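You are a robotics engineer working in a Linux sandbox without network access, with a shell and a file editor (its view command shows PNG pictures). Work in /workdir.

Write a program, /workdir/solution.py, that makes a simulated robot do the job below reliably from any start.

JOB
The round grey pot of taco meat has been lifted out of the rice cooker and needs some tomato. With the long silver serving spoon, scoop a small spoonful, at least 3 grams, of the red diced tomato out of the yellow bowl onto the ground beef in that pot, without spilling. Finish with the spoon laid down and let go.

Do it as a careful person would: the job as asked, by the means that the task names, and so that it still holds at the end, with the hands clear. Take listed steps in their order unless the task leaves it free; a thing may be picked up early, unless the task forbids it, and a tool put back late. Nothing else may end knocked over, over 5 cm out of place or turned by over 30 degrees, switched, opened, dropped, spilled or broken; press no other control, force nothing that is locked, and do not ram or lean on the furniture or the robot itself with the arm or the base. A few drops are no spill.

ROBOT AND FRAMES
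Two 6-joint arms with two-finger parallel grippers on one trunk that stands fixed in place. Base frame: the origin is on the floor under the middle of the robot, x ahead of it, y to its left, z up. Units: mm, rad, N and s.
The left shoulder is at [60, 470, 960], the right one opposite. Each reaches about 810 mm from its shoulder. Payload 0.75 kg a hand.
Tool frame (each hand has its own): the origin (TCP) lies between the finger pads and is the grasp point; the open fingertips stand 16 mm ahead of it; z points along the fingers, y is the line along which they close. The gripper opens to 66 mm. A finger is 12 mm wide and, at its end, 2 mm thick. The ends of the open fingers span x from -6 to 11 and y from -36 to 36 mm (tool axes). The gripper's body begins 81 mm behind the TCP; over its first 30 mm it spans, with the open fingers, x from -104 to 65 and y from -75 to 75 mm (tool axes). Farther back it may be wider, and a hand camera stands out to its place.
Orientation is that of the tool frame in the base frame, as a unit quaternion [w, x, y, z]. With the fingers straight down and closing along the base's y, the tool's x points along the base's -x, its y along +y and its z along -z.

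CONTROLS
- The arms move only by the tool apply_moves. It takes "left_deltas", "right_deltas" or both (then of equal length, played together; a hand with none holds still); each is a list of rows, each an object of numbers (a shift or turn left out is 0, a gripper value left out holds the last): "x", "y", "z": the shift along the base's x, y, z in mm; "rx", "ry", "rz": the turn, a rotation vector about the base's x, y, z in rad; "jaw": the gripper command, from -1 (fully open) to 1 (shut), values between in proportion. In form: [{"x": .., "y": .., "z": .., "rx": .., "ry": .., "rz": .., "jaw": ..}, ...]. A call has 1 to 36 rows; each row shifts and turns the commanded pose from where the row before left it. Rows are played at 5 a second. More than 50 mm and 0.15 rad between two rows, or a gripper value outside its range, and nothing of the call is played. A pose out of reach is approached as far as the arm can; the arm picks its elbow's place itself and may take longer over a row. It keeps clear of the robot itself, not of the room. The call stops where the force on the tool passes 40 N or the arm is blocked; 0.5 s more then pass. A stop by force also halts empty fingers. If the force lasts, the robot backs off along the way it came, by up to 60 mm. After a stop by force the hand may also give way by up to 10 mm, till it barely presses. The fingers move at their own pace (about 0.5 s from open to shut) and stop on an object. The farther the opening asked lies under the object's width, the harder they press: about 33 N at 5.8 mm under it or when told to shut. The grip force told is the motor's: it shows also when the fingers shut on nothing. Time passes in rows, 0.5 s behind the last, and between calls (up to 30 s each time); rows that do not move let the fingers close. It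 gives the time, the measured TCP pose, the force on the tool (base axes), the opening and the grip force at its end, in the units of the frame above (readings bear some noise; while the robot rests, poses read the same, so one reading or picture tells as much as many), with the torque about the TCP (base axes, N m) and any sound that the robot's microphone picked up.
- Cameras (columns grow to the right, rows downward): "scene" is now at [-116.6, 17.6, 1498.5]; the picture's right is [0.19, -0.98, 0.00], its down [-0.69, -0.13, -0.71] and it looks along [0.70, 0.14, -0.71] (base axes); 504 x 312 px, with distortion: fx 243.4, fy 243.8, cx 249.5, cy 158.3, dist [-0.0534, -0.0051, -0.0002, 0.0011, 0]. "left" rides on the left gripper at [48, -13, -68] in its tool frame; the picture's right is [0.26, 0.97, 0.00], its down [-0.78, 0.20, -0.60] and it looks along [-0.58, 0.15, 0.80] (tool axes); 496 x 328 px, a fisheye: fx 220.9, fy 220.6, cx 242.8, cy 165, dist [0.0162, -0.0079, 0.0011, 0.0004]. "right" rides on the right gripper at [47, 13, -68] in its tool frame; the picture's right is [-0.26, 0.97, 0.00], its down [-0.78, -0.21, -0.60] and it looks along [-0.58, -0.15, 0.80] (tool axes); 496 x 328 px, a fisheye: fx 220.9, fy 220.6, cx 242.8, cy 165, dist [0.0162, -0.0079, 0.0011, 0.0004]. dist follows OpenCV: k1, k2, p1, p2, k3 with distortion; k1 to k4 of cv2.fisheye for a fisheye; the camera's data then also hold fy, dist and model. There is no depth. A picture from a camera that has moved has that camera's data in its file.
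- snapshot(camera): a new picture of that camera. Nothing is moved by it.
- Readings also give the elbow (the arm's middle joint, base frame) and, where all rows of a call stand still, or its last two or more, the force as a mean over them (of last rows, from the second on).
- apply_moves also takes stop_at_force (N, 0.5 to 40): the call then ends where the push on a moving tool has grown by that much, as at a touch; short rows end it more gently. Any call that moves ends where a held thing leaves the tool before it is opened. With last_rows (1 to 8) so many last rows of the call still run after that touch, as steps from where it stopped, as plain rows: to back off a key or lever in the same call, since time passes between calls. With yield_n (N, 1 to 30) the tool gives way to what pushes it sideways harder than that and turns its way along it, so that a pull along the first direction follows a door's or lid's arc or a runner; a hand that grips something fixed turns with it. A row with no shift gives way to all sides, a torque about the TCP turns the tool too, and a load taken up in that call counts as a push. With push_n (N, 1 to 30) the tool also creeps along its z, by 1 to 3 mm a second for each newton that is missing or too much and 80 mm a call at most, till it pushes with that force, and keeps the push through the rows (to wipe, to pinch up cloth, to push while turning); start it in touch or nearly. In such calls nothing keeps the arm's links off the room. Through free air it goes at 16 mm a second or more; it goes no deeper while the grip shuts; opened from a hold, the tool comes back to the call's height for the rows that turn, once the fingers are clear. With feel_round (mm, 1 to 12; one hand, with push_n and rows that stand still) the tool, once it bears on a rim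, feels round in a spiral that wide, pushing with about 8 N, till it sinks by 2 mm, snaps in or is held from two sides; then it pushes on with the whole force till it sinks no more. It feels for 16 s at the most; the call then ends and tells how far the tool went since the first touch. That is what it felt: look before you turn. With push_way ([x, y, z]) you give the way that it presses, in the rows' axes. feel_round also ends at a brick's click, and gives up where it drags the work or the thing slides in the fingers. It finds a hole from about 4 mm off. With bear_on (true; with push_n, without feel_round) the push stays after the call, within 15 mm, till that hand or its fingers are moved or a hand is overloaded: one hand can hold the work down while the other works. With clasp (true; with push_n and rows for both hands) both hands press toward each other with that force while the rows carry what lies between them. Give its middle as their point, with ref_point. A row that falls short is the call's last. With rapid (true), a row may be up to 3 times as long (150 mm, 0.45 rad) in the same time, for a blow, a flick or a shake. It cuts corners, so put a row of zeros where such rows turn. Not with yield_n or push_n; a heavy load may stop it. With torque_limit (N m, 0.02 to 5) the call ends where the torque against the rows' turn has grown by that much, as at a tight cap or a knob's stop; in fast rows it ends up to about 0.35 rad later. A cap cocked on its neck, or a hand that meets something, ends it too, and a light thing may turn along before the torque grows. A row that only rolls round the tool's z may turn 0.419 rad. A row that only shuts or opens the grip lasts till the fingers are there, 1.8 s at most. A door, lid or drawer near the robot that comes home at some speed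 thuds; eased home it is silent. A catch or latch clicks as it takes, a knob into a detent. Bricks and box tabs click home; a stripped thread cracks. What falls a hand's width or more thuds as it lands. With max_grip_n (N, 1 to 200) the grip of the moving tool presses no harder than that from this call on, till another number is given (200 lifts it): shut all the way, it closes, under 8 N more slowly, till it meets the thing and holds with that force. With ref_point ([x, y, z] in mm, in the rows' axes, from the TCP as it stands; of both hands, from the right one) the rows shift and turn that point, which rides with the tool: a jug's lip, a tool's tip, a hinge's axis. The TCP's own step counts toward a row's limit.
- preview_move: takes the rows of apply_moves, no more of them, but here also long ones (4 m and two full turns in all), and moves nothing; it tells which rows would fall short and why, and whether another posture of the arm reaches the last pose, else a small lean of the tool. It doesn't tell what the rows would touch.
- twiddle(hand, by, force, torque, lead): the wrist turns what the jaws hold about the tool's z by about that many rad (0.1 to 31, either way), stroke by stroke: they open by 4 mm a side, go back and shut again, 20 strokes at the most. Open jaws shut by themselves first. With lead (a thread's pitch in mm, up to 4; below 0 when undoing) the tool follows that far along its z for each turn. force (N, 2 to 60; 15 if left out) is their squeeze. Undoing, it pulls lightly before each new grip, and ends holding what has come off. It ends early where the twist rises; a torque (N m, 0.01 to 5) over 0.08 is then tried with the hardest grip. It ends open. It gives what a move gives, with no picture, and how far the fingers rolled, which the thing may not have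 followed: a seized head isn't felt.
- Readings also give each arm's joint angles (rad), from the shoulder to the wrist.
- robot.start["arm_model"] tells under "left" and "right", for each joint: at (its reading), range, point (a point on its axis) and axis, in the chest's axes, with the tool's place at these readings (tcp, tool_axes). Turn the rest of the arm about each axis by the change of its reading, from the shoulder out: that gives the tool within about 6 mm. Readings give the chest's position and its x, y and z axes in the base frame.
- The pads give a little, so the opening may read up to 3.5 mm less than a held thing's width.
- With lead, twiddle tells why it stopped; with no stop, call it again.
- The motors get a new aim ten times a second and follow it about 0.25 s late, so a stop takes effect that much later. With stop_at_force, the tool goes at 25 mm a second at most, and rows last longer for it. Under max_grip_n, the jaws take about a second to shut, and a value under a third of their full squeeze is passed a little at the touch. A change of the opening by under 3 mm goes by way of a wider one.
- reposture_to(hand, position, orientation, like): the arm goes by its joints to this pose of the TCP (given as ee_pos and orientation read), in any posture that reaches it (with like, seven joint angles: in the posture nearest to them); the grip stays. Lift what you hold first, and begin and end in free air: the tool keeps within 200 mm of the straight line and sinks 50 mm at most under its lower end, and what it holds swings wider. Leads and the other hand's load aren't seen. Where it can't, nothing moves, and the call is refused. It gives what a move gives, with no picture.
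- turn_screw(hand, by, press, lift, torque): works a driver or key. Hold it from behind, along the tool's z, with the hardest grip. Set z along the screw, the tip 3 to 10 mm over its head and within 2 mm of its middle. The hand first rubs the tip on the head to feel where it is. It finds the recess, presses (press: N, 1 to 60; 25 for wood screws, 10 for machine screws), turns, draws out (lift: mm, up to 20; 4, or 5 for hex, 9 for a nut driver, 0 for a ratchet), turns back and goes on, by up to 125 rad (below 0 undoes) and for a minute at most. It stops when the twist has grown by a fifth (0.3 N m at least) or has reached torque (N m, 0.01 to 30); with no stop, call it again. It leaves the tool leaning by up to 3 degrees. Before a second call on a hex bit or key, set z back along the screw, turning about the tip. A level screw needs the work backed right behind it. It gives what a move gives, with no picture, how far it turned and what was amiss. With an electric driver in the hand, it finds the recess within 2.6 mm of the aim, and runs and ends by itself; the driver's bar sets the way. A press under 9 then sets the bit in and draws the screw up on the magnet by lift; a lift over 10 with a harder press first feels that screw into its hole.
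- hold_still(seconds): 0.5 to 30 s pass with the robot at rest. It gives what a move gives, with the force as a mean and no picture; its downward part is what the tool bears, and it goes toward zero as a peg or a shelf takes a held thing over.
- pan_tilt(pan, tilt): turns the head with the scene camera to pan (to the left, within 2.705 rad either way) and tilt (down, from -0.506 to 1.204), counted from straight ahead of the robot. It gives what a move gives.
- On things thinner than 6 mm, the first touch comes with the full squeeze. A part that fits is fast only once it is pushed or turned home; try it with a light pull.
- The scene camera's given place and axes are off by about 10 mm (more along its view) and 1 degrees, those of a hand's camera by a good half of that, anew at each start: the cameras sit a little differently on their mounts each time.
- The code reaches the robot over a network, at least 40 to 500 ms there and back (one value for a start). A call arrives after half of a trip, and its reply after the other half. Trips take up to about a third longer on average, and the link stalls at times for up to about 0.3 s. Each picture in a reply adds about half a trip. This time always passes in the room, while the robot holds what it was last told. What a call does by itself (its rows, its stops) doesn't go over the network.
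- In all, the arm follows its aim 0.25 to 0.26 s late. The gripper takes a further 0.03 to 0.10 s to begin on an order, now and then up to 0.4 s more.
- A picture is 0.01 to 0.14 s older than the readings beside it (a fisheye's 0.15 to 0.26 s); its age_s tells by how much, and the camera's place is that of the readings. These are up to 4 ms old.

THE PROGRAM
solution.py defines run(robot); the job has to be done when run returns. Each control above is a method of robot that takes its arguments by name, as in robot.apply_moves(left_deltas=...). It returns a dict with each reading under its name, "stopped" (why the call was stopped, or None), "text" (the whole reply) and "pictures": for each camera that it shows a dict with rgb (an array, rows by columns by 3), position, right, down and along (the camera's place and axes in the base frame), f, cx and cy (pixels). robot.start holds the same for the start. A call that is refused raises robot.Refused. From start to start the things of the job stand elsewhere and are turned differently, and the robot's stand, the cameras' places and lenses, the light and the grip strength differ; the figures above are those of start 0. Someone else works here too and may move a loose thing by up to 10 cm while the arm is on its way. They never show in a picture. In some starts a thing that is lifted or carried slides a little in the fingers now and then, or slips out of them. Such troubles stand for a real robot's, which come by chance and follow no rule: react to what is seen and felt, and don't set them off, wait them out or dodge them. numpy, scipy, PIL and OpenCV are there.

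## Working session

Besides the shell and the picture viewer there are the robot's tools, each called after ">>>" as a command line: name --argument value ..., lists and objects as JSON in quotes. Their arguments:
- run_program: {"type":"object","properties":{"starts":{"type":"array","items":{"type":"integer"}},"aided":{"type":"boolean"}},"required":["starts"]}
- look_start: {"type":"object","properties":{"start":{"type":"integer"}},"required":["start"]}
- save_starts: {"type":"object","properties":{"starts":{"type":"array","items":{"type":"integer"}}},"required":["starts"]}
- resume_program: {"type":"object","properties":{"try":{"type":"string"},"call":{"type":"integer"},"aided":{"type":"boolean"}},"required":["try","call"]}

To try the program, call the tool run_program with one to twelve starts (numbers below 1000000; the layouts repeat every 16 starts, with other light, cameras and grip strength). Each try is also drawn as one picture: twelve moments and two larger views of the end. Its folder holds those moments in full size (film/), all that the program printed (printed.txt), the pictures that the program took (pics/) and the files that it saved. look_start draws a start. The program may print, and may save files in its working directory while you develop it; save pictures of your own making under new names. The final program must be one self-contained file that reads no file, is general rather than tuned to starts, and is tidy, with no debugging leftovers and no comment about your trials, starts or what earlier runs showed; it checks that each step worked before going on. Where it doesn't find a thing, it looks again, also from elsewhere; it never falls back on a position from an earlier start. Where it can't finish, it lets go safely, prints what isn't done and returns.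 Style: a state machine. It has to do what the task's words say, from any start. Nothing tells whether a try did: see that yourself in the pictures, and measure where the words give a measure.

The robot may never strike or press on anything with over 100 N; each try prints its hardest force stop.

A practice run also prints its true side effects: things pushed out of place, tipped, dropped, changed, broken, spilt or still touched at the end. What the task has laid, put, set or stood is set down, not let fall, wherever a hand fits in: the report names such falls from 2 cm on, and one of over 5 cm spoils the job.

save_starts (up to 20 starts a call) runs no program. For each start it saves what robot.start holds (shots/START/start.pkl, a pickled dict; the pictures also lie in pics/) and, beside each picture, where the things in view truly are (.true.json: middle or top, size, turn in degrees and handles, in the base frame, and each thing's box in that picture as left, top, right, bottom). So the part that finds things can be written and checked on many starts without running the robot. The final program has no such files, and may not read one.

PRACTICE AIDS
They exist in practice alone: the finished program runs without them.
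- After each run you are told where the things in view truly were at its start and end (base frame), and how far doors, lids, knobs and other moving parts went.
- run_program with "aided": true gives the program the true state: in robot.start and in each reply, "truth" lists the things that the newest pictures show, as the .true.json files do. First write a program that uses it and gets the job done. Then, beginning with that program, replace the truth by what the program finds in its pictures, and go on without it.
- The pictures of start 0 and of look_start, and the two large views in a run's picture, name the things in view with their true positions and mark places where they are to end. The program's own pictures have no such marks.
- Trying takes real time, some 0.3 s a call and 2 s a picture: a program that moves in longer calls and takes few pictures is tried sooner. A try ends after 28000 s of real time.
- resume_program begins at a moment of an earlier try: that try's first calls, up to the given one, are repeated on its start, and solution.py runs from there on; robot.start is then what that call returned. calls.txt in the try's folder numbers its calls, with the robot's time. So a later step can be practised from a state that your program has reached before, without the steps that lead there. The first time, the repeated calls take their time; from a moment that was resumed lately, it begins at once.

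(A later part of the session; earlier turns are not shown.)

```bash
cd /workdir && ls -la . src my runs && cat src/a_head.py src/b_geom.py
```

```text
.:
total 64
drwxr-xr-x  8 agent agent  4096 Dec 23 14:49 .
drwxr-xr-x 22 root  root   4096 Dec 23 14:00 ..
drwxr-xr-x  2 agent agent  4096 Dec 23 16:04 my
drwxr-xr-x  2 agent agent  4096 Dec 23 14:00 pics
drwxr-xr-x 46 agent agent  4096 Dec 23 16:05 runs
drwxr-xr-x 18 agent agent  4096 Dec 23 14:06 shots
-rw-r--r--  1 agent agent 29648 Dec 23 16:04 solution.py
drwxr-xr-x  2 agent agent  4096 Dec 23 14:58 src
drwxr-xr-x  3 agent agent  4096 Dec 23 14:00 start0

my:
total 18456
drwxr-xr-x 2 agent agent    4096 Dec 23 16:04 .
drwxr-xr-x 8 agent agent    4096 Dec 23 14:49 ..
-rw-r--r-- 1 agent agent 2251960 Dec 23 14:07 all_left_0.png
-rw-r--r-- 1 agent agent 2305266 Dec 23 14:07 all_left_1.png
-rw-r--r-- 1 agent agent 2181182 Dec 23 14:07 all_right_0.png
-rw-r--r-- 1 agent agent 2221971 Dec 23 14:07 all_right_1.png
-rw-r--r-- 1 agent agent 2157564 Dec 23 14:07 all_scene_0.png
-rw-r--r-- 1 agent agent 2176969 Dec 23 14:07 all_scene_1.png
-rw-r--r-- 1 agent agent    3072 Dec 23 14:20 ba.py
-rw-r--r-- 1 agent agent    3512 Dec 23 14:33 base.py
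-rw-r--r-- 1 agent agent     473 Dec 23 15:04 dbg.py
-rw-r--r-- 1 agent agent    1325 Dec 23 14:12 e1.py
-rw-r--r-- 1 agent agent    1815 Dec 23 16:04 e10.py
-rw-r--r-- 1 agent agent    1641 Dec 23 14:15 e2.py
-rw-r--r-- 1 agent agent     566 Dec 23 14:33 e3.py
-rw-r--r-- 1 agent agent    1292 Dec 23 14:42 e4.py
-rw-r--r-- 1 agent agent    1800 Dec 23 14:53 e5.py
-rw-r--r-- 1 agent agent    3021 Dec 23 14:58 e6.py
-rw-r--r-- 1 agent agent    1252 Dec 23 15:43 e7.py
-rw-r--r-- 1 agent agent    1252 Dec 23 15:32 e8.py
-rw-r--r-- 1 agent agent    1389 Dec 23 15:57 e9.py
-rw-r--r-- 1 agent agent    1774 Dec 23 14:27 fitk.py
-rw-r--r-- 1 agent agent    1604 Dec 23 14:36 fr.py
-rw-r--r-- 1 agent agent     638 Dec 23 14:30 geo.py
-rw-r--r-- 1 agent agent    1047 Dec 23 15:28 k1.py
-rw-r--r-- 1 agent agent    1639 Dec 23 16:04 k2.py
-rw-r--r-- 1 agent agent     713 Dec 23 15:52 lg.py
-rw-r--r-- 1 agent agent     969 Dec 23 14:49 off.py
-rw-r--r-- 1 agent agent    2087 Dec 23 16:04 pre.py
-rw-r--r-- 1 agent agent     781 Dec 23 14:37 t1.py
-rw-r--r-- 1 agent agent     762 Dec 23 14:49 t2.py
-rw-r--r-- 1 agent agent    1456 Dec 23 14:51 t3.py
-rw-r--r-- 1 agent agent     638 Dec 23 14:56 t4.py
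-rw-r--r-- 1 agent agent     483 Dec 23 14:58 t5.py
-rw-r--r-- 1 agent agent    2349 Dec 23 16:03 t6.py
-rw-r--r-- 1 agent agent    3293 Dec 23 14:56 tools.py
-rw-r--r-- 1 agent agent 2934785 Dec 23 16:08 v.png
-rw-r--r-- 1 agent agent 2528218 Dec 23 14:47 v2.png

runs:
total 184
drwxr-xr-x 46 agent agent 4096 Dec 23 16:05 .
drwxr-xr-x  8 agent agent 4096 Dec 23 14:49 ..
drwxr-xr-x  3 agent agent 4096 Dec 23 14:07 002_start1
drwxr-xr-x  4 agent agent 4096 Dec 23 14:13 003_start0
drwxr-xr-x  4 agent agent 4096 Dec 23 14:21 004_start0
drwxr-xr-x  4 agent agent 4096 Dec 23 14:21 004_start1
drwxr-xr-x  4 agent agent 4096 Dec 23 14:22 004_start4
drwxr-xr-x  4 agent agent 4096 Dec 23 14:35 005_start0
drwxr-xr-x  4 agent agent 4096 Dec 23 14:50 006_start13
drwxr-xr-x  4 agent agent 4096 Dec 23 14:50 006_start15
drwxr-xr-x  4 agent agent 4096 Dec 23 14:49 006_start2
drwxr-xr-x  4 agent agent 4096 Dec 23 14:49 006_start3
drwxr-xr-x  4 agent agent 4096 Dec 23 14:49 006_start5
drwxr-xr-x  4 agent agent 4096 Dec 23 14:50 006_start6
drwxr-xr-x  4 agent agent 4096 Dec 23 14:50 006_start7
drwxr-xr-x  4 agent agent 4096 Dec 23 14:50 006_start9
drwxr-xr-x  4 agent agent 4096 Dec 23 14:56 007_start0
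drwxr-xr-x  4 agent agent 4096 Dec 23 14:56 007_start1
drwxr-xr-x  4 agent agent 4096 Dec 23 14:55 007_start6
drwxr-xr-x  4 agent agent 4096 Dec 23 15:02 008_start0
drwxr-xr-x  4 agent agent 4096 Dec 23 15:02 008_start3
drwxr-xr-x  4 agent agent 4096 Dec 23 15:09 009_start0
drwxr-xr-x  4 agent agent 4096 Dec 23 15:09 009_start3
drwxr-xr-x  4 agent agent 4096 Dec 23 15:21 010_start0
drwxr-xr-x  4 agent agent 4096 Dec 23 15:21 010_start3
drwxr-xr-x  4 agent agent 4096 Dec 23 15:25 010_start5
drwxr-xr-x  4 agent agent 4096 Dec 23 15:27 011_start0
drwxr-xr-x  4 agent agent 4096 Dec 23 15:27 011_start3
drwxr-xr-x  4 agent agent 4096 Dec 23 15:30 012_start0
drwxr-xr-x  4 agent agent 4096 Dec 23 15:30 012_start3
drwxr-xr-x  4 agent agent 4096 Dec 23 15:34 013_start0
drwxr-xr-x  4 agent agent 4096 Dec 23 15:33 013_start3
drwxr-xr-x  4 agent agent 4096 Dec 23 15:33 013_start7
drwxr-xr-x  4 agent agent 4096 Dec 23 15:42 014_start1
drwxr-xr-x  4 agent agent 4096 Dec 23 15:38 014_start3
drwxr-xr-x  4 agent agent 4096 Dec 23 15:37 014_start6
drwxr-xr-x  4 agent agent 4096 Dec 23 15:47 015_start10
drwxr-xr-x  4 agent agent 4096 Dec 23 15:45 015_start3
drwxr-xr-x  4 agent agent 4096 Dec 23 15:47 015_start6
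drwxr-xr-x  4 agent agent 4096 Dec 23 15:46 015_start8
drwxr-xr-x  4 agent agent 4096 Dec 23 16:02 016_start11
drwxr-xr-x  4 agent agent 4096 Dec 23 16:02 016_start3
drwxr-xr-x  4 agent agent 4096 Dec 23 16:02 016_start6
drwxr-xr-x  4 agent agent 4096 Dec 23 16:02 016_start8
drwxr-xr-x  4 agent agent 4096 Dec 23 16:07 017_start1
drwxr-xr-x  4 agent agent 4096 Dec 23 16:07 017_start10

src:
total 40
drwxr-xr-x 2 agent agent 4096 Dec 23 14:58 .
drwxr-xr-x 8 agent agent 4096 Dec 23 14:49 ..
-rw-r--r-- 1 agent agent 1195 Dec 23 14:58 a_head.py
-rw-r--r-- 1 agent agent 4846 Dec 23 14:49 b_geom.py
-rw-r--r-- 1 agent agent 7968 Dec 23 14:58 c_view.py
-rw-r--r-- 1 agent agent 7248 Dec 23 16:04 d_find.py
-rw-r--r-- 1 agent agent 4016 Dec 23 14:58 e_arm.py
"""Spoon diced tomato from the yellow bowl onto the beef in the pot.

A state machine for the right arm.  It first calibrates the arm and the cameras on the pattern of the
counter, then takes the spoon, scoops, tips the spoonful into the pot and lays the spoon down again.
Lengths are in mm; angles are in degrees, except for joint angles and rotation vectors (rad).
"""
import cv2
import numpy as np
from scipy.interpolate import PchipInterpolator
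from scipy.ndimage import map_coordinates
from scipy.optimize import least_squares
from scipy.spatial.transform import Rotation

COUNTER_Z = 900.0
BOWL_RADIUS, BOWL_HEIGHT = 57.0, 50.0
POT_RADIUS, POT_HEIGHT = 94.0, 123.0

# The spoon as it lies: x runs from the end of the handle to the tip, z is up from the counter.
SPOON_LENGTH, NECK, HEAD_MIDDLE = 268.0, 187.0, 224.0
SPOON_X = [0, 3, 9, 20, 40, 60, 86, 136, 156, 171, 186, 190, 197, 208, 222, 236, 250, 260, 266, 268]
SPOON_Z = [-1, -1, -1, -.7, 1, 3.3, 7, 16, 19, 20.5, 19.3, 19, 19, 18.5, 18, 18, 17.5, 17, 17, 17]
SPOON_HALF_WIDTH = [2, 6, 8.5, 8.6, 8.5, 8, 7.2, 5.3, 4.6, 4.4, 5, 12, 20, 26.5, 28.5, 26.5, 20, 12.5, 6, 1]


class Trouble(Exception):
    """A step could not be done."""


# ---------------------------------------------------------------------------------------- geometry

def turn(rotation_vector):
    pose = np.eye(4)
    pose[:3, :3] = cv2.Rodrigues(np.asarray(rotation_vector, float))[0]
    return pose


def shift(x=0.0, y=0.0, z=0.0):
    pose = np.eye(4)
    pose[:3, 3] = x, y, z
    return pose


def attitude(heading=0.0, dip=0.0, roll=0.0):
    """A frame whose x axis has this heading, dips under the horizontal by dip and is rolled about itself."""
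    heading, dip, roll = np.radians([heading, dip, roll])
    return turn([0, 0, heading]) @ turn([0, dip, 0]) @ turn([roll, 0, 0])


def hand_attitude(heading, dip):
    """The tool's axes with the fingers pointing that way, closing level, and the camera on the underside."""
    return attitude(heading, dip + 90)


def nudge(six):
    """A small motion given as a shift and a rotation vector in degrees."""
    return shift(*six[:3]) @ turn(np.radians(six[3:]))


def carry(pose, points):
    return np.asarray(points, float) @ pose[:3, :3].T + pose[:3, 3]


def difference(goal, start):
    """The shift and the rotation vector, in base axes, that lead from one pose to another."""
    return goal[:3, 3] - start[:3, 3], Rotation.from_matrix(goal[:3, :3] @ start[:3, :3].T).as_rotvec()


def between(start, goal, step, turn_step):
    """Evenly spaced poses after start, up to and with goal."""
    way, spin = difference(goal, start)
    count = int(max(np.linalg.norm(way) / step, np.degrees(np.linalg.norm(spin)) / turn_step)) + 1
    origin = start[:3, 3]
    return [shift(*(origin + way * t)) @ turn(spin * t) @ shift(*-origin) @ start
            for t in np.arange(1, count + 1) / count]


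def heading_of(vector):
    return np.degrees(np.arctan2(vector[1], vector[0]))


def circle(centre, radius, z, count=72):
    angles = np.arange(count) * 2 * np.pi / count
    return np.c_[centre[0] + radius * np.cos(angles), centre[1] + radius * np.sin(angles), np.full(count, z)]


def ramp(value, low, high):
    return np.clip((value - low) / (high - low), 0, 1)


def climb(score, start, steps, halvings=5):
    """Pattern search for a local maximum; gives its place and its score."""
    best, top = np.array(start, float), score(np.array(start, float))
    moves = np.vstack([np.diag(steps), -np.diag(steps)]).astype(float)
    for _ in range(halvings):
        for _ in range(12):
            scores = [score(best + move) for move in moves]
            if max(scores) <= top:
                break
            best, top = best + moves[np.argmax(scores)], max(scores)
        moves /= 2
    return best, top


class Kinematics:
    """One arm as the robot's model describes it; q holds the angles of its six moving joints."""
    LEVER = 200.0

    def __init__(self, start, side):
        model = start["arm_model"][side]
        limits = np.array(model["range"])
        self.moving = np.flatnonzero(limits[:, 1] > limits[:, 0])
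        self.low, self.high = (limits[self.moving] + [0.07, -0.07]).T
        self.low[2] = 0.4  # keeps the elbow bent
        self.rest = np.array(model["at"])[self.moving]
        self.points = np.array(model["point"])[self.moving] + start["chest position"]
        axes = np.array(model["axis"])[self.moving]
        self.axes = axes / np.linalg.norm(axes, axis=1, keepdims=True)
        tool_axes = Rotation.from_matrix(np.array(model["tool_axes"]).T).as_rotvec()
        self.tool = shift(*np.add(model["tcp"], start["chest position"])) @ turn(tool_axes)
        self.shoulder = self.points[1]

    def links(self, q):
        pose, poses = np.eye(4), []
        for point, axis, angle in zip(self.points, self.axes, q - self.rest):
            joint = turn(axis * angle)
            joint[:3, 3] = point - joint[:3, :3] @ point
            pose = pose @ joint
            poses.append(pose)
        return np.array(poses)

    def pose(self, q):
        return self.links(q)[-1] @ self.tool

    def solve(self, goal, q, limited=True):
        """The joint angles near q that give this pose, or None."""
        for _ in range(40):
            links = self.links(q)
            pose = links[-1] @ self.tool
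            way, spin = difference(goal, pose)
            error = np.r_[way, self.LEVER * spin]
            if np.linalg.norm(error) < 0.05:
                return q
            axes = np.einsum("nij,nj->ni", links[:, :3, :3], self.axes)
            points = np.einsum("nij,nj->ni", links[:, :3, :3], self.points) + links[:, :3, 3]
            jacobian = np.hstack([np.cross(axes, pose[:3, 3] - points), self.LEVER * axes]).T
            step = jacobian.T @ np.linalg.solve(jacobian @ jacobian.T + 4 * np.eye(6), error)
            q = q + step * min(1.0, 0.3 / np.abs(step).max())
            if limited:
                q = np.clip(q, self.low, self.high)
        return None if limited else q
```

```bash
cd /workdir && cat src/c_view.py src/d_find.py
```

```text
# ---------------------------------------------------------------------------------------- pictures

class Grid:
    """A level raster in the base frame; its rows run along y and its columns along x."""

    def __init__(self, centre, reach, cell):
        self.cell = cell
        line = np.arange(-reach, reach + cell / 2, cell)
        self.x, self.y = np.meshgrid(centre[0] + line, centre[1] + line)

    def at(self, z):
        return np.dstack([self.x, self.y, np.full_like(self.x, z, float)])

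    def place(self, column, row):
        return np.array([self.x[0, 0] + column * self.cell, self.y[0, 0] + row * self.cell])


class View:
    """A picture with its lens, the camera's pose and maps of the colours that matter here."""

    def __init__(self, picture, q=None):
        self.q = q
        self.rgb = np.asarray(picture["rgb"], np.float32)
        axes = Rotation.from_matrix(np.array([picture["right"], picture["down"], picture["along"]]).T)
        self.given_pose = self.pose = shift(*picture["position"]) @ turn(axes.as_rotvec())
        self.focal = np.array([picture["f"], picture.get("fy", picture["f"])])
        self.centre = np.array([picture["cx"], picture["cy"]])
        self.dist = np.array(picture.get("dist", np.zeros(5)), float)
        self.fisheye = picture.get("model") == "fisheye"

        logs = np.log(cv2.GaussianBlur(self.rgb, (0, 0), 0.6) + 12)
        self.light = logs.mean(axis=2)
        redness, yellowness = logs[..., 0] - logs[..., 1], logs[..., 1] - logs[..., 2]
        green = (cv2.blur(redness, (5, 5)) < -0.05) & (cv2.blur(yellowness - redness, (5, 5)) > 0.12)
        self.counter = (green & (self.light > np.log(50))).astype(np.float32)
        counter_tone = np.median(redness[self.counter > 0]) if self.counter.any() else -0.2
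        self.not_counter = ramp(redness - counter_tone, 0.04, 0.17)
        self.tomato = ramp(redness, 0.65, 0.9) * ramp(redness - yellowness, 0.35, 0.6)
        self.yellow = ramp(yellowness, 0.3, 0.55) * ramp(redness, 0.5, 0.35) * ramp(redness, -0.12, -0.02)
        self.brown = ramp(redness, 0.08, 0.25) * ramp(redness - yellowness, 0.5, 0.25)

    def project(self, points):
        x, y, z = np.moveaxis(carry(np.linalg.inv(self.pose), points), -1, 0)
        k = self.dist
        if self.fisheye:
            radius = np.hypot(x, y) + 1e-9
            angle = np.arctan2(radius, z)
            gain = angle * np.polyval([*k[3::-1], 1], angle ** 2) / radius
            u, v, seen = x * gain, y * gain, angle < 1.05
        else:
            x, y = x / np.maximum(z, 1), y / np.maximum(z, 1)
            square = x * x + y * y
            gain = np.polyval([k[4], k[1], k[0], 1], square)
            u = x * gain + 2 * k[2] * x * y + k[3] * (square + 2 * x * x)
            v = y * gain + 2 * k[3] * x * y + k[2] * (square + 2 * y * y)
            seen = square < 2.5
        return np.where(seen[..., None], np.stack([u, v], -1) * self.focal + self.centre, -9.0)

    def sample(self, layer, points):
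        """The values of one of the maps where these points appear; zero outside the picture."""
        pixels = self.project(points)
        return map_coordinates(layer, [pixels[..., 1], pixels[..., 0]], order=1)


class Calibration:
    """The errors of the joint readings and of the cameras' mounts.

    They are chosen so that the pattern of the counter coincides in all pictures.
    """
    # Six joints, the hand camera's mount, the scene camera's mount, the arm's height over the counter.
    SPREAD = np.r_[1.5, .4, .4, 3, 1.5, 2, 6, 6, 8, .6, .6, .6, 12, 12, 20, 1.2, 1.2, 1.2, 10]

    def __init__(self, kinematics, tool_pose, hand_view):
        self.kinematics = kinematics
        self.errors = np.zeros(len(self.SPREAD))
        self.mount = np.linalg.inv(tool_pose) @ hand_view.given_pose

    def tool_pose(self, q):
        return shift(z=self.errors[18]) @ self.kinematics.pose(q + np.radians(self.errors[:6]))

    def joints_for(self, tool_pose, near):
        """The joint readings at which the tool truly has this pose, or None."""
        offsets = np.radians(self.errors[:6])
        q = self.kinematics.solve(shift(z=-self.errors[18]) @ tool_pose, near + offsets)
        return None if q is None else q - offsets

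    def camera_pose(self, view):
        if view.q is None:
            return view.given_pose @ nudge(self.errors[12:18])
        return self.tool_pose(view.q) @ self.mount @ nudge(self.errors[6:12])

    def fit(self, views, centre):
        """Fits the errors to these views of the counter round centre; tells whether they then agree."""
        for cell, search, tolerance in ((3.0, 18, 3.0), (2.0, 6, 1.0), (1.5, 3, 0.5)):
            pairs, rays = self._match(views, Grid(centre, 390, cell), search)
            if len(pairs) < 60:
                return False

            def residuals(errors):
                self.errors = errors
                gaps = self._gaps(views, pairs, rays) / tolerance
                square = (gaps ** 2).sum(axis=1, keepdims=True) + 1e-12
                return np.r_[(gaps * np.sqrt(np.log1p(square) / square)).ravel(), errors / self.SPREAD]

            self.errors = least_squares(residuals, self.errors, x_scale=self.SPREAD, max_nfev=40, ftol=1e-5).x
            for view in views:
                view.pose = self.camera_pose(view)
        agreeing = pairs[np.linalg.norm(self._gaps(views, pairs, rays), axis=1) < 1.5]
        tied_in = np.bincount(agreeing.ravel(), minlength=len(views)) > 12
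        return len(agreeing) > 0.6 * len(pairs) and tied_in.sum() >= max(5, 0.7 * len(views))

    def _gaps(self, views, pairs, rays):
        poses = np.array([self.camera_pose(view) for view in views])[pairs]
        ways, eyes = np.einsum("npij,npj->npi", poses[..., :3, :3], rays), poses[..., :3, 3]
        spots = eyes[..., :2] + ways[..., :2] * (COUNTER_Z - eyes[..., 2:]) / ways[..., 2:]
        return spots[:, 0] - spots[:, 1]

    @staticmethod
    def _match(views, grid, search):
        """Patches of the counter found in two views: the views' numbers and the ray in each camera's axes."""
        half = int(27 / grid.cell)
        plane, patterns, usable = grid.at(COUNTER_Z), [], []
        for view in views:
            light = view.sample(view.light, plane)
            patterns.append(cv2.GaussianBlur(light, (0, 0), 0.8) - cv2.GaussianBlur(light, (0, 0), 9 / grid.cell))
            eye = view.pose[:3, 3]
            steep = np.hypot(grid.x - eye[0], grid.y - eye[1]) < 2.2 * (eye[2] - COUNTER_Z)
            usable.append(steep & (cv2.blur(view.sample(view.counter, plane), (2 * half + 3,) * 2) > 0.97))
        pairs, rays = [], []
        wide = half + search
        for row in range(wide, len(plane) - wide, half):
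            for column in range(wide, len(plane) - wide, half):
                seen = [i for i in range(len(views)) if usable[i][row, column]]
                for a, b in zip(seen, np.roll(seen, 1) if len(seen) > 2 else seen[1:]):
                    patch = patterns[a][row - half:row + half + 1, column - half:column + half + 1]
                    area = patterns[b][row - wide:row + wide + 1, column - wide:column + wide + 1]
                    fit = cv2.matchTemplate(area, patch, cv2.TM_CCOEFF_NORMED)
                    _, peak, _, (u, v) = cv2.minMaxLoc(fit)
                    if peak < 0.55 or not (0 < u < 2 * search and 0 < v < 2 * search):
                        continue
                    du, dv = ((after - before) / (4 * peak - 2 * before - 2 * after + 1e-9)
                              for before, after in (fit[v, [u - 1, u + 1]], fit[[v - 1, v + 1], u]))
                    spots = grid.place(column, row), grid.place(column + u + du - search, row + v + dv - search)
                    pairs.append((a, b))
                    rays.append([carry(np.linalg.inv(views[i].pose), [*spot, COUNTER_Z])
                                 for i, spot in zip((a, b), spots)])
        return np.array(pairs), np.array(rays)


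# ---------------------------------------------------------------------------------------- finding things

WORK_AREA = Grid((480, -120), 420, 4.0)


def ring_mean(layer, inner, outer):
    """For each cell of the work area, the mean of a map over a ring round it."""
    line = np.arange(-(outer // WORK_AREA.cell), outer // WORK_AREA.cell + 1) * WORK_AREA.cell
    radius = np.hypot(*np.meshgrid(line, line))
    kernel = ((radius >= inner) & (radius <= outer)).astype(np.float32)
    return cv2.filter2D(layer, -1, kernel / kernel.sum(), borderType=cv2.BORDER_CONSTANT)


def best_cell(score):
    _, top, _, cell = cv2.minMaxLoc(score)
    return WORK_AREA.place(*cell), top


def spot_bowl(view):
    """Roughly where the yellow bowl with something red in it stands, or None."""
    plane = WORK_AREA.at(COUNTER_Z + BOWL_HEIGHT)
    yellow, red = view.sample(view.yellow, plane), view.sample(view.tomato, plane)
    both = np.minimum(ring_mean(yellow, 30, BOWL_RADIUS), 3 * ring_mean(red, 0, BOWL_RADIUS))
    shape = ring_mean(yellow + red, 0, BOWL_RADIUS) - ring_mean(yellow + red, BOWL_RADIUS + 4, BOWL_RADIUS + 24)
    place, score = best_cell(shape * ramp(both, 0.05, 0.25))
    return place if score > 0.3 else None


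def fit_bowl(views, place):
    """The centre of the bowl's rim near place, and how clearly the rim shows."""
    def score(centre):
        inside, outside = (circle(centre, BOWL_RADIUS + gap, COUNTER_Z + BOWL_HEIGHT) for gap in (-2.5, 2.5))
        return np.mean([view.sample(layer, inside) - view.sample(layer, outside)
                        for view, layer in zip(views, layers)])

    layers = [np.clip(view.rgb[..., :2].min(axis=2) - view.rgb[..., 2], 0, None) / 100 for view in views]
    return climb(score, place, [4, 4])


def spot_pot(view):
    """Roughly where the round pot with the crumbly brown filling stands, or None."""
    plane = WORK_AREA.at(COUNTER_Z + POT_HEIGHT)
    brown = view.sample(view.brown, plane)
    rough = view.sample(np.abs(view.light - cv2.blur(view.light, (5, 5))), plane) * brown
    shape = ring_mean(brown, 0, POT_RADIUS - 6) - ring_mean(brown, POT_RADIUS + 2, POT_RADIUS + 25)
    place, score = best_cell(shape * ramp(ring_mean(rough, 0, 65), 0.015, 0.04))
    return place if score > 0.4 else None


def fit_pot(views, place):
    """The centre of the pot's rim near place, and how clearly the rim shows: a bright line round brown."""
    def score(centre):
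        inside, rim, outside = (circle(centre, POT_RADIUS + gap, COUNTER_Z + POT_HEIGHT - 1) for gap in (-11, -4, 3))
        total = 0.0
        for view in views:
            light = [view.sample(view.light, line) for line in (inside, rim, outside)]
            total += np.mean(np.clip(light[1] - np.maximum(light[0], light[2]), -0.1, 0.4))
            total += np.mean(view.sample(view.brown, inside) - view.sample(view.brown, outside)) / 2
        return total / len(views)

    return climb(score, place, [5, 5], 4)


def spoon_outline(gap=0.0, first=0.0, last=SPOON_LENGTH):
    """Points round the spoon's edge, in its own frame, set outward by gap."""
    knots = np.c_[SPOON_X, SPOON_HALF_WIDTH, SPOON_Z]
    run = np.r_[0, np.cumsum(np.linalg.norm(np.diff(knots[:, :2], axis=0), axis=1))]
    curve, along = PchipInterpolator(run, knots), np.arange(0, run[-1], 3.0)
    side, tangent = curve(along), curve(along, 1)
    keep = (side[:, 0] >= first) & (side[:, 0] <= last)
    side = (side + gap * np.c_[-tangent[:, 1], tangent[:, 0], 0 * along])[keep]
    return np.vstack([side, side[::-1] * [1, -1, 1]])


def lying(x, y, heading):
    """The pose of the spoon on the counter with its neck at x, y."""
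    return shift(x, y, COUNTER_Z) @ attitude(heading) @ shift(-NECK)


def spot_spoon(view):
    """Roughly how the silver spoon lies on the counter, as arguments of lying(), or None."""
    plane = WORK_AREA.at(COUNTER_Z + 12)
    foreign = view.sample(view.not_counter, plane)
    counter_light = np.median(view.light[view.counter > 0]) if view.counter.any() else 4.5
    silver = view.sample(view.not_counter * ramp(view.light - counter_light, -0.6, -0.3), plane)
    u, v = np.meshgrid(*[np.arange(-200, 201, WORK_AREA.cell)] * 2)

    def mean_over(layer, part):
        return cv2.filter2D(layer, -1, (part / part.sum()).astype(np.float32), borderType=cv2.BORDER_CONSTANT)

    found, top = None, 0.35
    for heading in range(-180, 180, 3):
        cos, sin = np.cos(np.radians(heading)), np.sin(np.radians(heading))
        along, across = u * cos + v * sin + NECK, v * cos - u * sin
        beyond = np.abs(across) - np.interp(along, SPOON_X, SPOON_HALF_WIDTH)
        handle, head = (along > 45) & (along < NECK - 5), (along > NECK + 5) & (along < SPOON_LENGTH - 10)
        flanks = [mean_over(foreign, handle & (beyond > 5) & (beyond < 17) & (across * side > 0)) for side in (-1, 1)]
        handle_fit = mean_over(silver, handle & (beyond < 0)) - np.maximum(*flanks)
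        head_fit = mean_over(foreign, head & (beyond < 0)) - mean_over(foreign, head & (beyond > 6) & (beyond < 16))
        place, score = best_cell(np.sqrt(np.clip(handle_fit, 0, 1) * np.clip(head_fit, 0, 1)))
        if score > top:
            found, top = np.r_[place, heading], score
    return found


def fit_spoon(views, guess):
    """How the spoon lies near guess, and how clearly its edge stands out from the counter."""
    inside, outside = spoon_outline(-2.0), spoon_outline(2.0)

    def score(place):
        pose = lying(*place)
        return np.mean([view.sample(view.not_counter, carry(pose, inside))
                        - view.sample(view.not_counter, carry(pose, outside)) for view in views])

    return climb(score, guess, [4, 4, 2])


def fit_handle(view, tool_pose, grip):
    """The hand's pose on the held spoon, from the handle's edges in the hand camera, and how clearly they show.

    grip is the pose that the hand had on the spoon when the fingers shut.
    """
    along = np.arange(36, 114, 2.0)
    half_width, height = np.interp(along, SPOON_X, SPOON_HALF_WIDTH), PchipInterpolator(SPOON_X, SPOON_Z)(along)
    inside, outside = (np.vstack([np.c_[along, side * (half_width + gap), height - side] for side in (1, -1)])
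                       for gap in np.outer([-1, 1], np.interp(along, [60, 112], [0.4, 1.0])))
    handle = np.maximum(view.not_counter, ramp(view.light, 3.7, 3.4))
    everywhere = np.ones_like(handle)
    pivot = shift(grip[0, 3] + 4, 0, 16)

    def slid(pitch, yaw, aside, down):
        return pivot @ attitude(yaw, -pitch) @ np.linalg.inv(pivot) @ shift(0, aside, down) @ grip

    def score(change):
        inner, outer = (carry(tool_pose @ np.linalg.inv(slid(*change)), edge) for edge in (inside, outside))
        seen = view.sample(everywhere, inner) * view.sample(everywhere, outer)
        contrast = np.sum(seen * (view.sample(handle, inner) - view.sample(handle, outer))) / max(seen.sum(), 20)
        return contrast - 0.002 * (change[1] ** 2 + change[2] ** 2) - 0.02 * abs(change[3])

    guesses = [(pitch, 0, aside, down) for pitch in np.arange(-24, 22, 1.5) for aside in (-1.2, 0, 1.2)
               for down in (0, 6)]
    change, clarity = climb(score, max(guesses, key=score), [1, 0.5, 0.5, 1], 3)
    return slid(*change), clarity
```

```bash
cd /workdir && cat src/e_arm.py my/dbg.py my/pre.py my/e10.py my/e6.py my/lg.py my/tools.py
```

```text
# ---------------------------------------------------------------------------------------- moving

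class Arm:
    """Moves one hand along true poses, leading each joint by the play that its friction causes."""
    PLAY = np.array([0.003, 0.019, 0.007, 0.005, 0.005, 0.003])
    WRIST_BEND = 0.22
    FULL_OPENING = 66.0

    def __init__(self, robot, side):
        self.robot, self.side = robot, side
        self.kinematics = Kinematics(robot.start, side)
        self.read(robot.start)
        self.model = Calibration(self.kinematics, self.kinematics.pose(self.q), View(robot.start["pictures"][side]))
        self.goal_q, self.sense = self.q, np.zeros(6)

    def read(self, reply):
        w, x, y, z = reply[self.side + "_orientation"]
        pose = shift(*reply[self.side + "_ee_pos"]) @ turn(Rotation.from_quat([x, y, z, w]).as_rotvec())
        angles = np.array(reply[self.side + "_joint angles"])[self.kinematics.moving]
        self.q = self.kinematics.solve(pose, angles, limited=False)
        self.opening = reply[self.side + "_opening"]

    @property
    def pose(self):
        return self.model.tool_pose(self.q)

    def plan(self, waypoints, step=35, turn_step=7, start=None):
        """Joint angles along the waypoints, or None if the way leaves the reach or straightens the wrist."""
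        q = self.q if start is None else start
        pose, path = self.model.tool_pose(q), []
        least_bend = min(self.WRIST_BEND, q[4] - 0.03)
        for waypoint in waypoints:
            for pose in between(pose, waypoint, step, turn_step):
                q = self.model.joints_for(pose, q)
                if q is None or q[4] < least_bend:
                    return None
                path.append(q)
        return path

    def follow(self, waypoints, step=35, turn_step=7, touching=False):
        """Goes along the waypoints.  While touching something, the arm is left to lag instead of pushed on."""
        last = self.goal_q if touching else self.q
        path = self.plan(waypoints, step, turn_step, last)
        if path is None:
            raise Trouble(f"a move is out of the {self.side} arm's reach")
        aim, rows = self.kinematics.pose(last + self.PLAY * self.sense), []
        for q in path:
            turning = (np.abs(q - last) > 0.004) | ((q - last) * self.sense > 0)
            self.sense, last = np.where(turning, np.sign(q - last), self.sense), np.where(turning, q, last)
            for pose in between(aim, self.kinematics.pose(q + self.PLAY * self.sense), 48, 8):
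                rows.append(dict(zip(("x", "y", "z", "rx", "ry", "rz"), np.ravel(difference(pose, aim)).tolist())))
                aim = pose
        self.goal_q = path[-1]
        for first in range(0, len(rows), 36):
            self._play(rows[first:first + 36])

    def settle(self, goal, point=(0, 0, 0), tolerance=1.5):
        """Corrects the pose until this point of the tool frame is where goal wants it; gives the rest."""
        for _ in range(6):
            if np.linalg.norm(carry(goal, point) - carry(self.pose, point)) < tolerance:
                break
            self.follow([goal], 5, 2)
        return np.linalg.norm(carry(goal, point) - carry(self.pose, point))

    def open_to(self, opening):
        self._play([{"jaw": 1 - 2 * opening / self.FULL_OPENING}, {}, {}])

    def look(self):
        self.read(self.robot.hold_still(seconds=0.5))
        return self.view(self.side)

    def view(self, camera):
        picture = self.robot.snapshot(camera=camera)["pictures"][camera]
        view = View(picture, self.q if camera == self.side else None)
        view.pose = self.model.camera_pose(view)
        return view

    def _play(self, rows):
        reply = self.robot.apply_moves(**{self.side + "_deltas": rows})
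        self.read(reply)
        if reply["stopped"] or "out of reach" in reply["text"]:
            self.goal_q, self.sense = self.q, np.zeros(6)
            raise Trouble(f"the {self.side} arm stopped: {reply['stopped'] or 'out of reach'}")


import pickle
np.set_printoptions(precision=1, suppress=True, linewidth=160)
class Spy:
    def __init__(s, robot): s._r=robot; s.start=robot.start; s.Refused=robot.Refused; s.log=[('start',{},robot.start)]
    def __getattr__(s, name):
        def call(**kw):
            r=getattr(s._r,name)(**kw); s.log.append((name,kw,r)); return r
        return call
    def note(self,**kw): self.log.append(('note',kw,{}))
    def save(s): pickle.dump(s.log,open('log.pkl','wb'))
def back(p,h,d,z,a): return shift(p[0],p[1],z)@attitude(h)@shift(-d)@hand_attitude(0,a)
def true(robot,name='serving spoon'):
    for n,k,r in robot.log[::-1]:
        for t in r.get('truth') or []:
            if t['name']==name: return t
def survey(robot):
    R,L=Arm(robot,'right'),Arm(robot,'left')
    L.follow([shift(300,400,1150)@hand_attitude(0,90)]); R.follow([shift(300,-400,1150)@hand_attitude(0,90)])
    robot.pan_tilt(pan=-0.15,tilt=0.75); V=[R.look()]; sc=R.view('scene'); V.insert(0,sc)
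    b,p,s=spot_bowl(sc),spot_pot(sc),spot_spoon(sc); mid=carry(lying(*s),[134,0,0])
    az=lambda p: heading_of(p[:2]-R.kinematics.shoulder[:2])
    for w in [back(mid,75,90,1075,72),back(b,az(b)+20,100,1100,70),back(b,az(b)-10,110,1075,75),back(mid,-25,100,1075,70),back(mid,0,30,1070,100),back(mid,0,35,990,98)]:
        R.follow([w]); V.append(R.look())
    ok=R.model.fit(V,mid)
    b=fit_bowl(V[2:-1],spot_bowl(sc))[0]; p=fit_pot([sc],spot_pot(sc))[0]; s=fit_spoon(V[2:],spot_spoon(sc))[0]
    robot.note(errors=R.model.errors,b=b,p=p,s=s)
    return R,L,b,p,s,az
def run(robot):
    spy=Spy(robot)
    try: main(spy)
    finally: spy.save()
GRIP=shift(132,0,20.5)@hand_attitude(0,45)
def gam(g): return np.degrees(np.arctan2(-g[2,2],g[0,2]))
def take(robot,R,s):
    def tp():
        t=true(robot); return shift(*t['centre'][:2],900)@attitude(t['yaw'])@shift(-134)
    if not hasattr(R,'D'): R.D=lying(*s)@np.linalg.inv(tp())
    for _ in range(4):
        R.view('scene'); sp=R.D@tp(); g=sp@GRIP
        R.open_to(30); R.follow([shift(z=45)@g]); R.follow([shift(z=14)@g],10,3); R.settle(shift(z=14)@g,tolerance=2.5); R.follow([shift(z=6)@g],4); R.follow([g],3); e=R.settle(g,tolerance=1.2)
        g=R.pose; grip=np.linalg.inv(sp)@g; grip=shift(grip[0,3],0,grip[2,3])@hand_attitude(0,gam(grip)); R.open_to(0)
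        try: R.follow([shift(-5,8,10)@g,shift(-8,10,80)@g],8); R.look()
        except Trouble as e: print('lost')
        if R.opening>4: return grip
def lead(psi): t=np.arctan(28.5/46*np.tan(np.radians(psi))); return np.array([222+46*np.cos(t),28.5*np.sin(t),17])
END=[(45,22,20),(48,35,10),(50,50,0),(45,70,-10)]
A=[(-32,26,85),(-24,8,82),(-8,6,68),(8,6,55),(22,6,45),(32,8,36),(40,13,28)]+END
B=[(-32,26,85),(-24,8,82),(-8,6,66),(4,6,53),(14,6,42),(25,7,33),(36,12,27)]+END
C=[(-32,26,85),(-24,8,82),(-8,6,72),(8,6,62),(22,6,54),(32,8,46),(40,13,36)]+END
VAR=[('A',A,30,0),('B',B,30,0),('C',C,30,0),('Aw',A,30,3),('A',A,30,0),('B',B,30,0)]
def main(robot):
    R,L,b,p,s,az=survey(robot); grip0=take(robot,R,s); H=az(b)+90; grip=grip0
    def at(r,z,th,psi=30,y=-2): return shift(*b,900)@attitude(H)@shift(r,y,z)@attitude(0,th)@attitude(-psi)@shift(*-lead(psi))@grip
    R.follow([shift(z=30)@R.pose,at(0,110,10)])
    away=shift(380,200,1200)@hand_attitude(-30,70); L.follow([away])
    for name,path,psi,wig in VAR:
        R.follow([at(0,90,15,psi)],20,5); grip,c=fit_handle(R.look(),R.pose,grip0); g1=gam(grip)
        R.follow([at(-5,62,45,psi),at(-25,45,85,psi)],15,4); R.follow([at(*path[0],psi)],4); R.settle(at(*path[0],psi),carry(np.linalg.inv(grip),lead(psi)),2); R.look(); got=[]
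        for i,w in enumerate(path[1:]):
            W=[at(*w,psi)] if not wig or i>5 else [at(*(np.array(path[i])*(1-t)+np.array(w)*t),psi,-2+wig*y) for t,y in ((.25,1),(.5,-1),(.75,1),(1,-1))]
            R.follow(W,4,2,touching=True)
            t=carry(np.linalg.inv(shift(*b,900)@attitude(H))@R.pose@np.linalg.inv(grip),lead(psi)); got.append('%.0f,%.0f,%.0f'%tuple(t))
            if name=='A' and i<7: R.look()
        grip,c2=fit_handle(R.look(),R.pose,grip0); R.view('scene')
        L.follow([back(b,-25,130,1065,62)]); L.look(); L.follow([away])
        print(name,round(g1,1),round(gam(grip),1),round(c,2),round(c2,2),*got[:8],true(robot,'tomato bowl')['centre'])
        R.follow([at(25,60,10,psi),at(5,45,45,psi),at(-10,35,85,psi)],8,3); R.follow([at(-5,70,45,psi)],20,5)
SCOOP=[(5,75,25),(2,45,38),(0,26,46),(2,9,46),(15,7,39),(30,9,31),(38,14,26),(43,25,20),(46,38,12),(47,50,4),(47,62,-4),(40,80,-6)]
def main(robot):
    R,L=Arm(robot,'right'),Arm(robot,'left')
    L.follow([shift(300,400,1150)@hand_attitude(0,90)]); R.follow([shift(300,-400,1150)@hand_attitude(0,90)])
    robot.pan_tilt(pan=-0.15,tilt=0.75); V=[R.look()]; sc=R.view('scene'); V.insert(0,sc)
    b,p,s=spot_bowl(sc),spot_pot(sc),spot_spoon(sc); mid=carry(lying(*s),[134,0,0])
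    def back(p,h,d,z,a): return shift(p[0],p[1],z)@attitude(h)@shift(-d)@hand_attitude(0,a)
    az=lambda p: heading_of(p[:2]-R.kinematics.shoulder[:2])
    for w in [back(mid,75,90,1075,72),back(b,az(b)+20,100,1100,70),back(b,az(b)-10,110,1075,75),back(mid,-25,100,1075,70),back(mid,0,30,1070,100),back(mid,0,35,990,98)]:
        R.follow([w]); V.append(R.look())
    ok=R.model.fit(V,mid)
    b=fit_bowl(V[2:-1],spot_bowl(sc))[0]; p=fit_pot([sc],spot_pot(sc))[0]; s=fit_spoon(V[2:],spot_spoon(sc))[0]
    robot.note(errors=R.model.errors,b=b,p=p,s=s)
    grip=shift(118,0,17)@hand_attitude(0,40); g=lying(*s)@grip
    R.open_to(40); R.follow([shift(z=45)@g]); R.follow([shift(z=14)@g],10,3); R.settle(shift(z=14)@g,tolerance=2.5); R.follow([shift(z=6)@g],4); R.follow([g],3); e=R.settle(g)
    R.look(); g=R.pose; grip=np.linalg.inv(lying(*s))@g
    R.open_to(0); print(ok,'grasp err',round(e,1),grip[:3,3],R.opening); R.look()
    grip=shift(grip[0,3],0,grip[2,3])@hand_attitude(0,np.degrees(np.arctan2(-grip[2,2],grip[0,2]))); robot.note(grip=grip)
    R.follow([shift(-12,0,10)@g,shift(-25,0,70)@g],8); R.look(); R.view('scene')
    G=shift(-268,0,-17)@grip
    h=az(b)+18
    def tip(r,z,d): return shift(*b,900)@attitude(h)@shift(r,0,z)@attitude(0,d)@G
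    R.follow([shift(z=30)@R.pose,tip(-20,100,25),tip(*SCOOP[0])])
    L.follow([back(b,-38,215,1120,45)])
    def obs(): R.look(); L.view('left'); R.view('scene')
    obs()
    for i,w in enumerate(SCOOP):
        R.follow([tip(*w)],3,1.5,touching=3<=i<=8)
        if i==2: R.settle(tip(*w),np.linalg.inv(G)[:3,3],2)
        t=np.linalg.inv(shift(*b,900)@attitude(h))@R.pose@np.linalg.inv(G); robot.note(want=w,got=np.r_[t[:3,3],-np.degrees(np.arcsin(t[2,0]))])
        if i>1: L.look()
    obs()
    L.follow([back(p,-60,230,1190,50)])
    hp=az(p)+10
    def pour(z,d,r,y=0): return shift(*p,z)@attitude(hp)@shift(-5,y)@attitude(0,d,r)@shift(-224,0,-14)@grip
    R.follow([tip(30,165,-4),pour(1065,-2,0)],8,2); obs()
    R.follow([pour(1030,18,0,10),pour(1025,20,50,15),pour(1025,20,110,15)],6,4); obs()
    R.follow([pour(1080,10,60),pour(1080,10,0)])
    home=lying(s[0]-10,s[1]+15,s[2])@grip
    R.follow([shift(-30,0,170)@lying(*s)@shift(268)@attitude(0,15)@shift(-268)@grip]); obs()
    R.follow([shift(-15,0,60)@home,shift(z=15)@home]); R.follow([shift(z=5)@home],4); R.follow([shift(z=-1)@home],3); R.open_to(40); R.follow([shift(z=100)@home],15)
    L.follow([back(p,-60,90,1130,60)]); L.look()
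def run(robot):
    spy=Spy(robot)
    try: main(spy)
    finally: spy.save()
from off import *
def load(d):
    L=pickle.load(open(f'/workdir/runs/{d}/log.pkl','rb')); return L
def pics(L,cam): return [(i,r['pictures'][cam]) for i,(n,k,r) in enumerate(L) if n=='snapshot' and k['camera']==cam]
def notes(L,key=None): return [(i,k) for i,(n,k,r) in enumerate(L) if n=='note' and (key is None or key in k)]
def rig(L):
    S=L[0][2]; k=Kinematics(S,'right')
    def qof(r): return k.solve(rpose(r),np.array(r['right_joint angles'])[k.moving],False)
    cal=Calibration(k,k.pose(qof(S)),View(S['pictures']['right'])); n=notes(L,'errors')[0][1]; cal.errors=n['errors']
    return cal,qof,n
def tr(r,name='serving spoon'):
    for t in r.get('truth') or []:
        if t['name']==name: return t
import sys; sys.path.insert(0,'/workdir/my')
from base import *
def sheet(ims,cols=3,name='my/v.png',scale=1,labels=None):
    ims=[cv2.resize(np.ascontiguousarray(i),None,fx=scale,fy=scale,interpolation=cv2.INTER_CUBIC if scale>1 else cv2.INTER_AREA) for i in ims]
    ims=[np.dstack([i]*3) if i.ndim==2 else i for i in ims]
    H=max(i.shape[0] for i in ims); W=max(i.shape[1] for i in ims); rows=-(-len(ims)//cols)
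    out=np.zeros((rows*H,cols*W,3),np.uint8)
    for k,i in enumerate(ims):
        cv2.putText(i,str(labels[k] if labels else k),(3,14),0,0.5,(255,255,0),1)
        out[k//cols*H:k//cols*H+i.shape[0],k%cols*W:k%cols*W+i.shape[1]]=i
    cv2.imwrite('/workdir/'+name,out[...,::-1])
class Cam:
    def __init__(s,pic):
        s.rgb=pic['rgb']; s.p=np.array(pic['position'],float)
        s.R=Rot.from_matrix(np.array([pic['right'],pic['down'],pic['along']]).T).as_matrix()
        s.f=np.array([pic['f'],pic.get('fy',pic['f'])]); s.c=np.array([pic['cx'],pic['cy']]); s.k=np.array(pic['dist'],float); s.fish=pic['model']=='fisheye'
    def proj_local(s,v):
        x,y,z=v[...,0],v[...,1],v[...,2]; k=s.k
        if s.fish:
            r=np.hypot(x,y)+1e-9; t=np.arctan2(r,z); t2=t*t; g=t*(1+t2*(k[0]+t2*(k[1]+t2*(k[2]+t2*k[3]))))/r
            u=np.stack([x*g,y*g],-1)
        else:
            z=np.maximum(z,1e-3); x=x/z;y=y/z; r2=np.minimum(x*x+y*y,3.0); g=1+r2*(k[0]+r2*(k[1]+r2*k[4]))
            u=np.stack([x*g+2*k[2]*x*y+k[3]*(r2+2*x*x),y*g+k[2]*(r2+2*y*y)+2*k[3]*x*y],-1)
        return u*s.f+s.c
    def proj(s,P): return s.proj_local((np.asarray(P,float)-s.p)@s.R)
    def rays_local(s,uv):
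        u=(np.asarray(uv,float)-s.c)/s.f; k=s.k
        if s.fish:
            d=np.linalg.norm(u,axis=-1)+1e-9; t=d.copy()
            for _ in range(8): t2=t*t; t=d/(1+t2*(k[0]+t2*(k[1]+t2*(k[2]+t2*k[3]))))
            return np.concatenate([u*(np.sin(t)/d)[...,None],np.cos(t)[...,None]],-1)
        v=cv2.undistortPoints(u.reshape(-1,1,2),np.eye(3),k).reshape(u.shape)
        v=np.concatenate([v,np.ones_like(v[...,:1])],-1); return v/np.linalg.norm(v,axis=-1,keepdims=True)
    def rays(s,uv): return s.rays_local(uv)@s.R.T
    def hit(s,uv,z):
        d=s.rays(uv); return s.p+d*((z-s.p[2])/d[...,2])[...,None]
    def sample(s,P,img=None):
        m=s.proj(P).astype(np.float32); return cv2.remap(s.rgb if img is None else img,m[...,0],m[...,1],cv2.INTER_CUBIC if img is None else cv2.INTER_LINEAR)
    def top(s,x0,x1,y0,y1,z,res=1.0,img=None):
        X,Y=np.meshgrid(np.arange(x0,x1,res),np.arange(y1,y0,-res)); return s.sample(np.dstack([X,Y,X*0+z]),img)
def plot(series,w=500,h=200,lim=None,label=''):
    im=np.full((h,w,3),255,np.uint8); lo,hi=lim or (min(np.min(s) for s in series),max(np.max(s) for s in series))
    st=10**np.floor(np.log10((hi-lo)/2.5))
    for y in np.arange(np.ceil(lo/st)*st,hi,st):
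        v=int(h-(y-lo)/(hi-lo)*h); cv2.line(im,(0,v),(w,v),(120,120,120) if abs(y)<1e-9 else (225,225,225))
    for s,c in zip(series,[(220,0,0),(0,0,220),(0,150,0),(200,0,200),(0,0,0)]):
        p=np.c_[np.linspace(0,w-1,len(s)),h-(np.array(s)-lo)/(hi-lo)*h].astype(np.int32); cv2.polylines(im,[p],False,c,1,cv2.LINE_AA)
    cv2.putText(im,f'{label} [{lo:.0f},{hi:.0f}]',(30,14),0,0.45,(0,0,0),1); cv2.rectangle(im,(0,0),(w-1,h-1),(0,0,0)); return im
```

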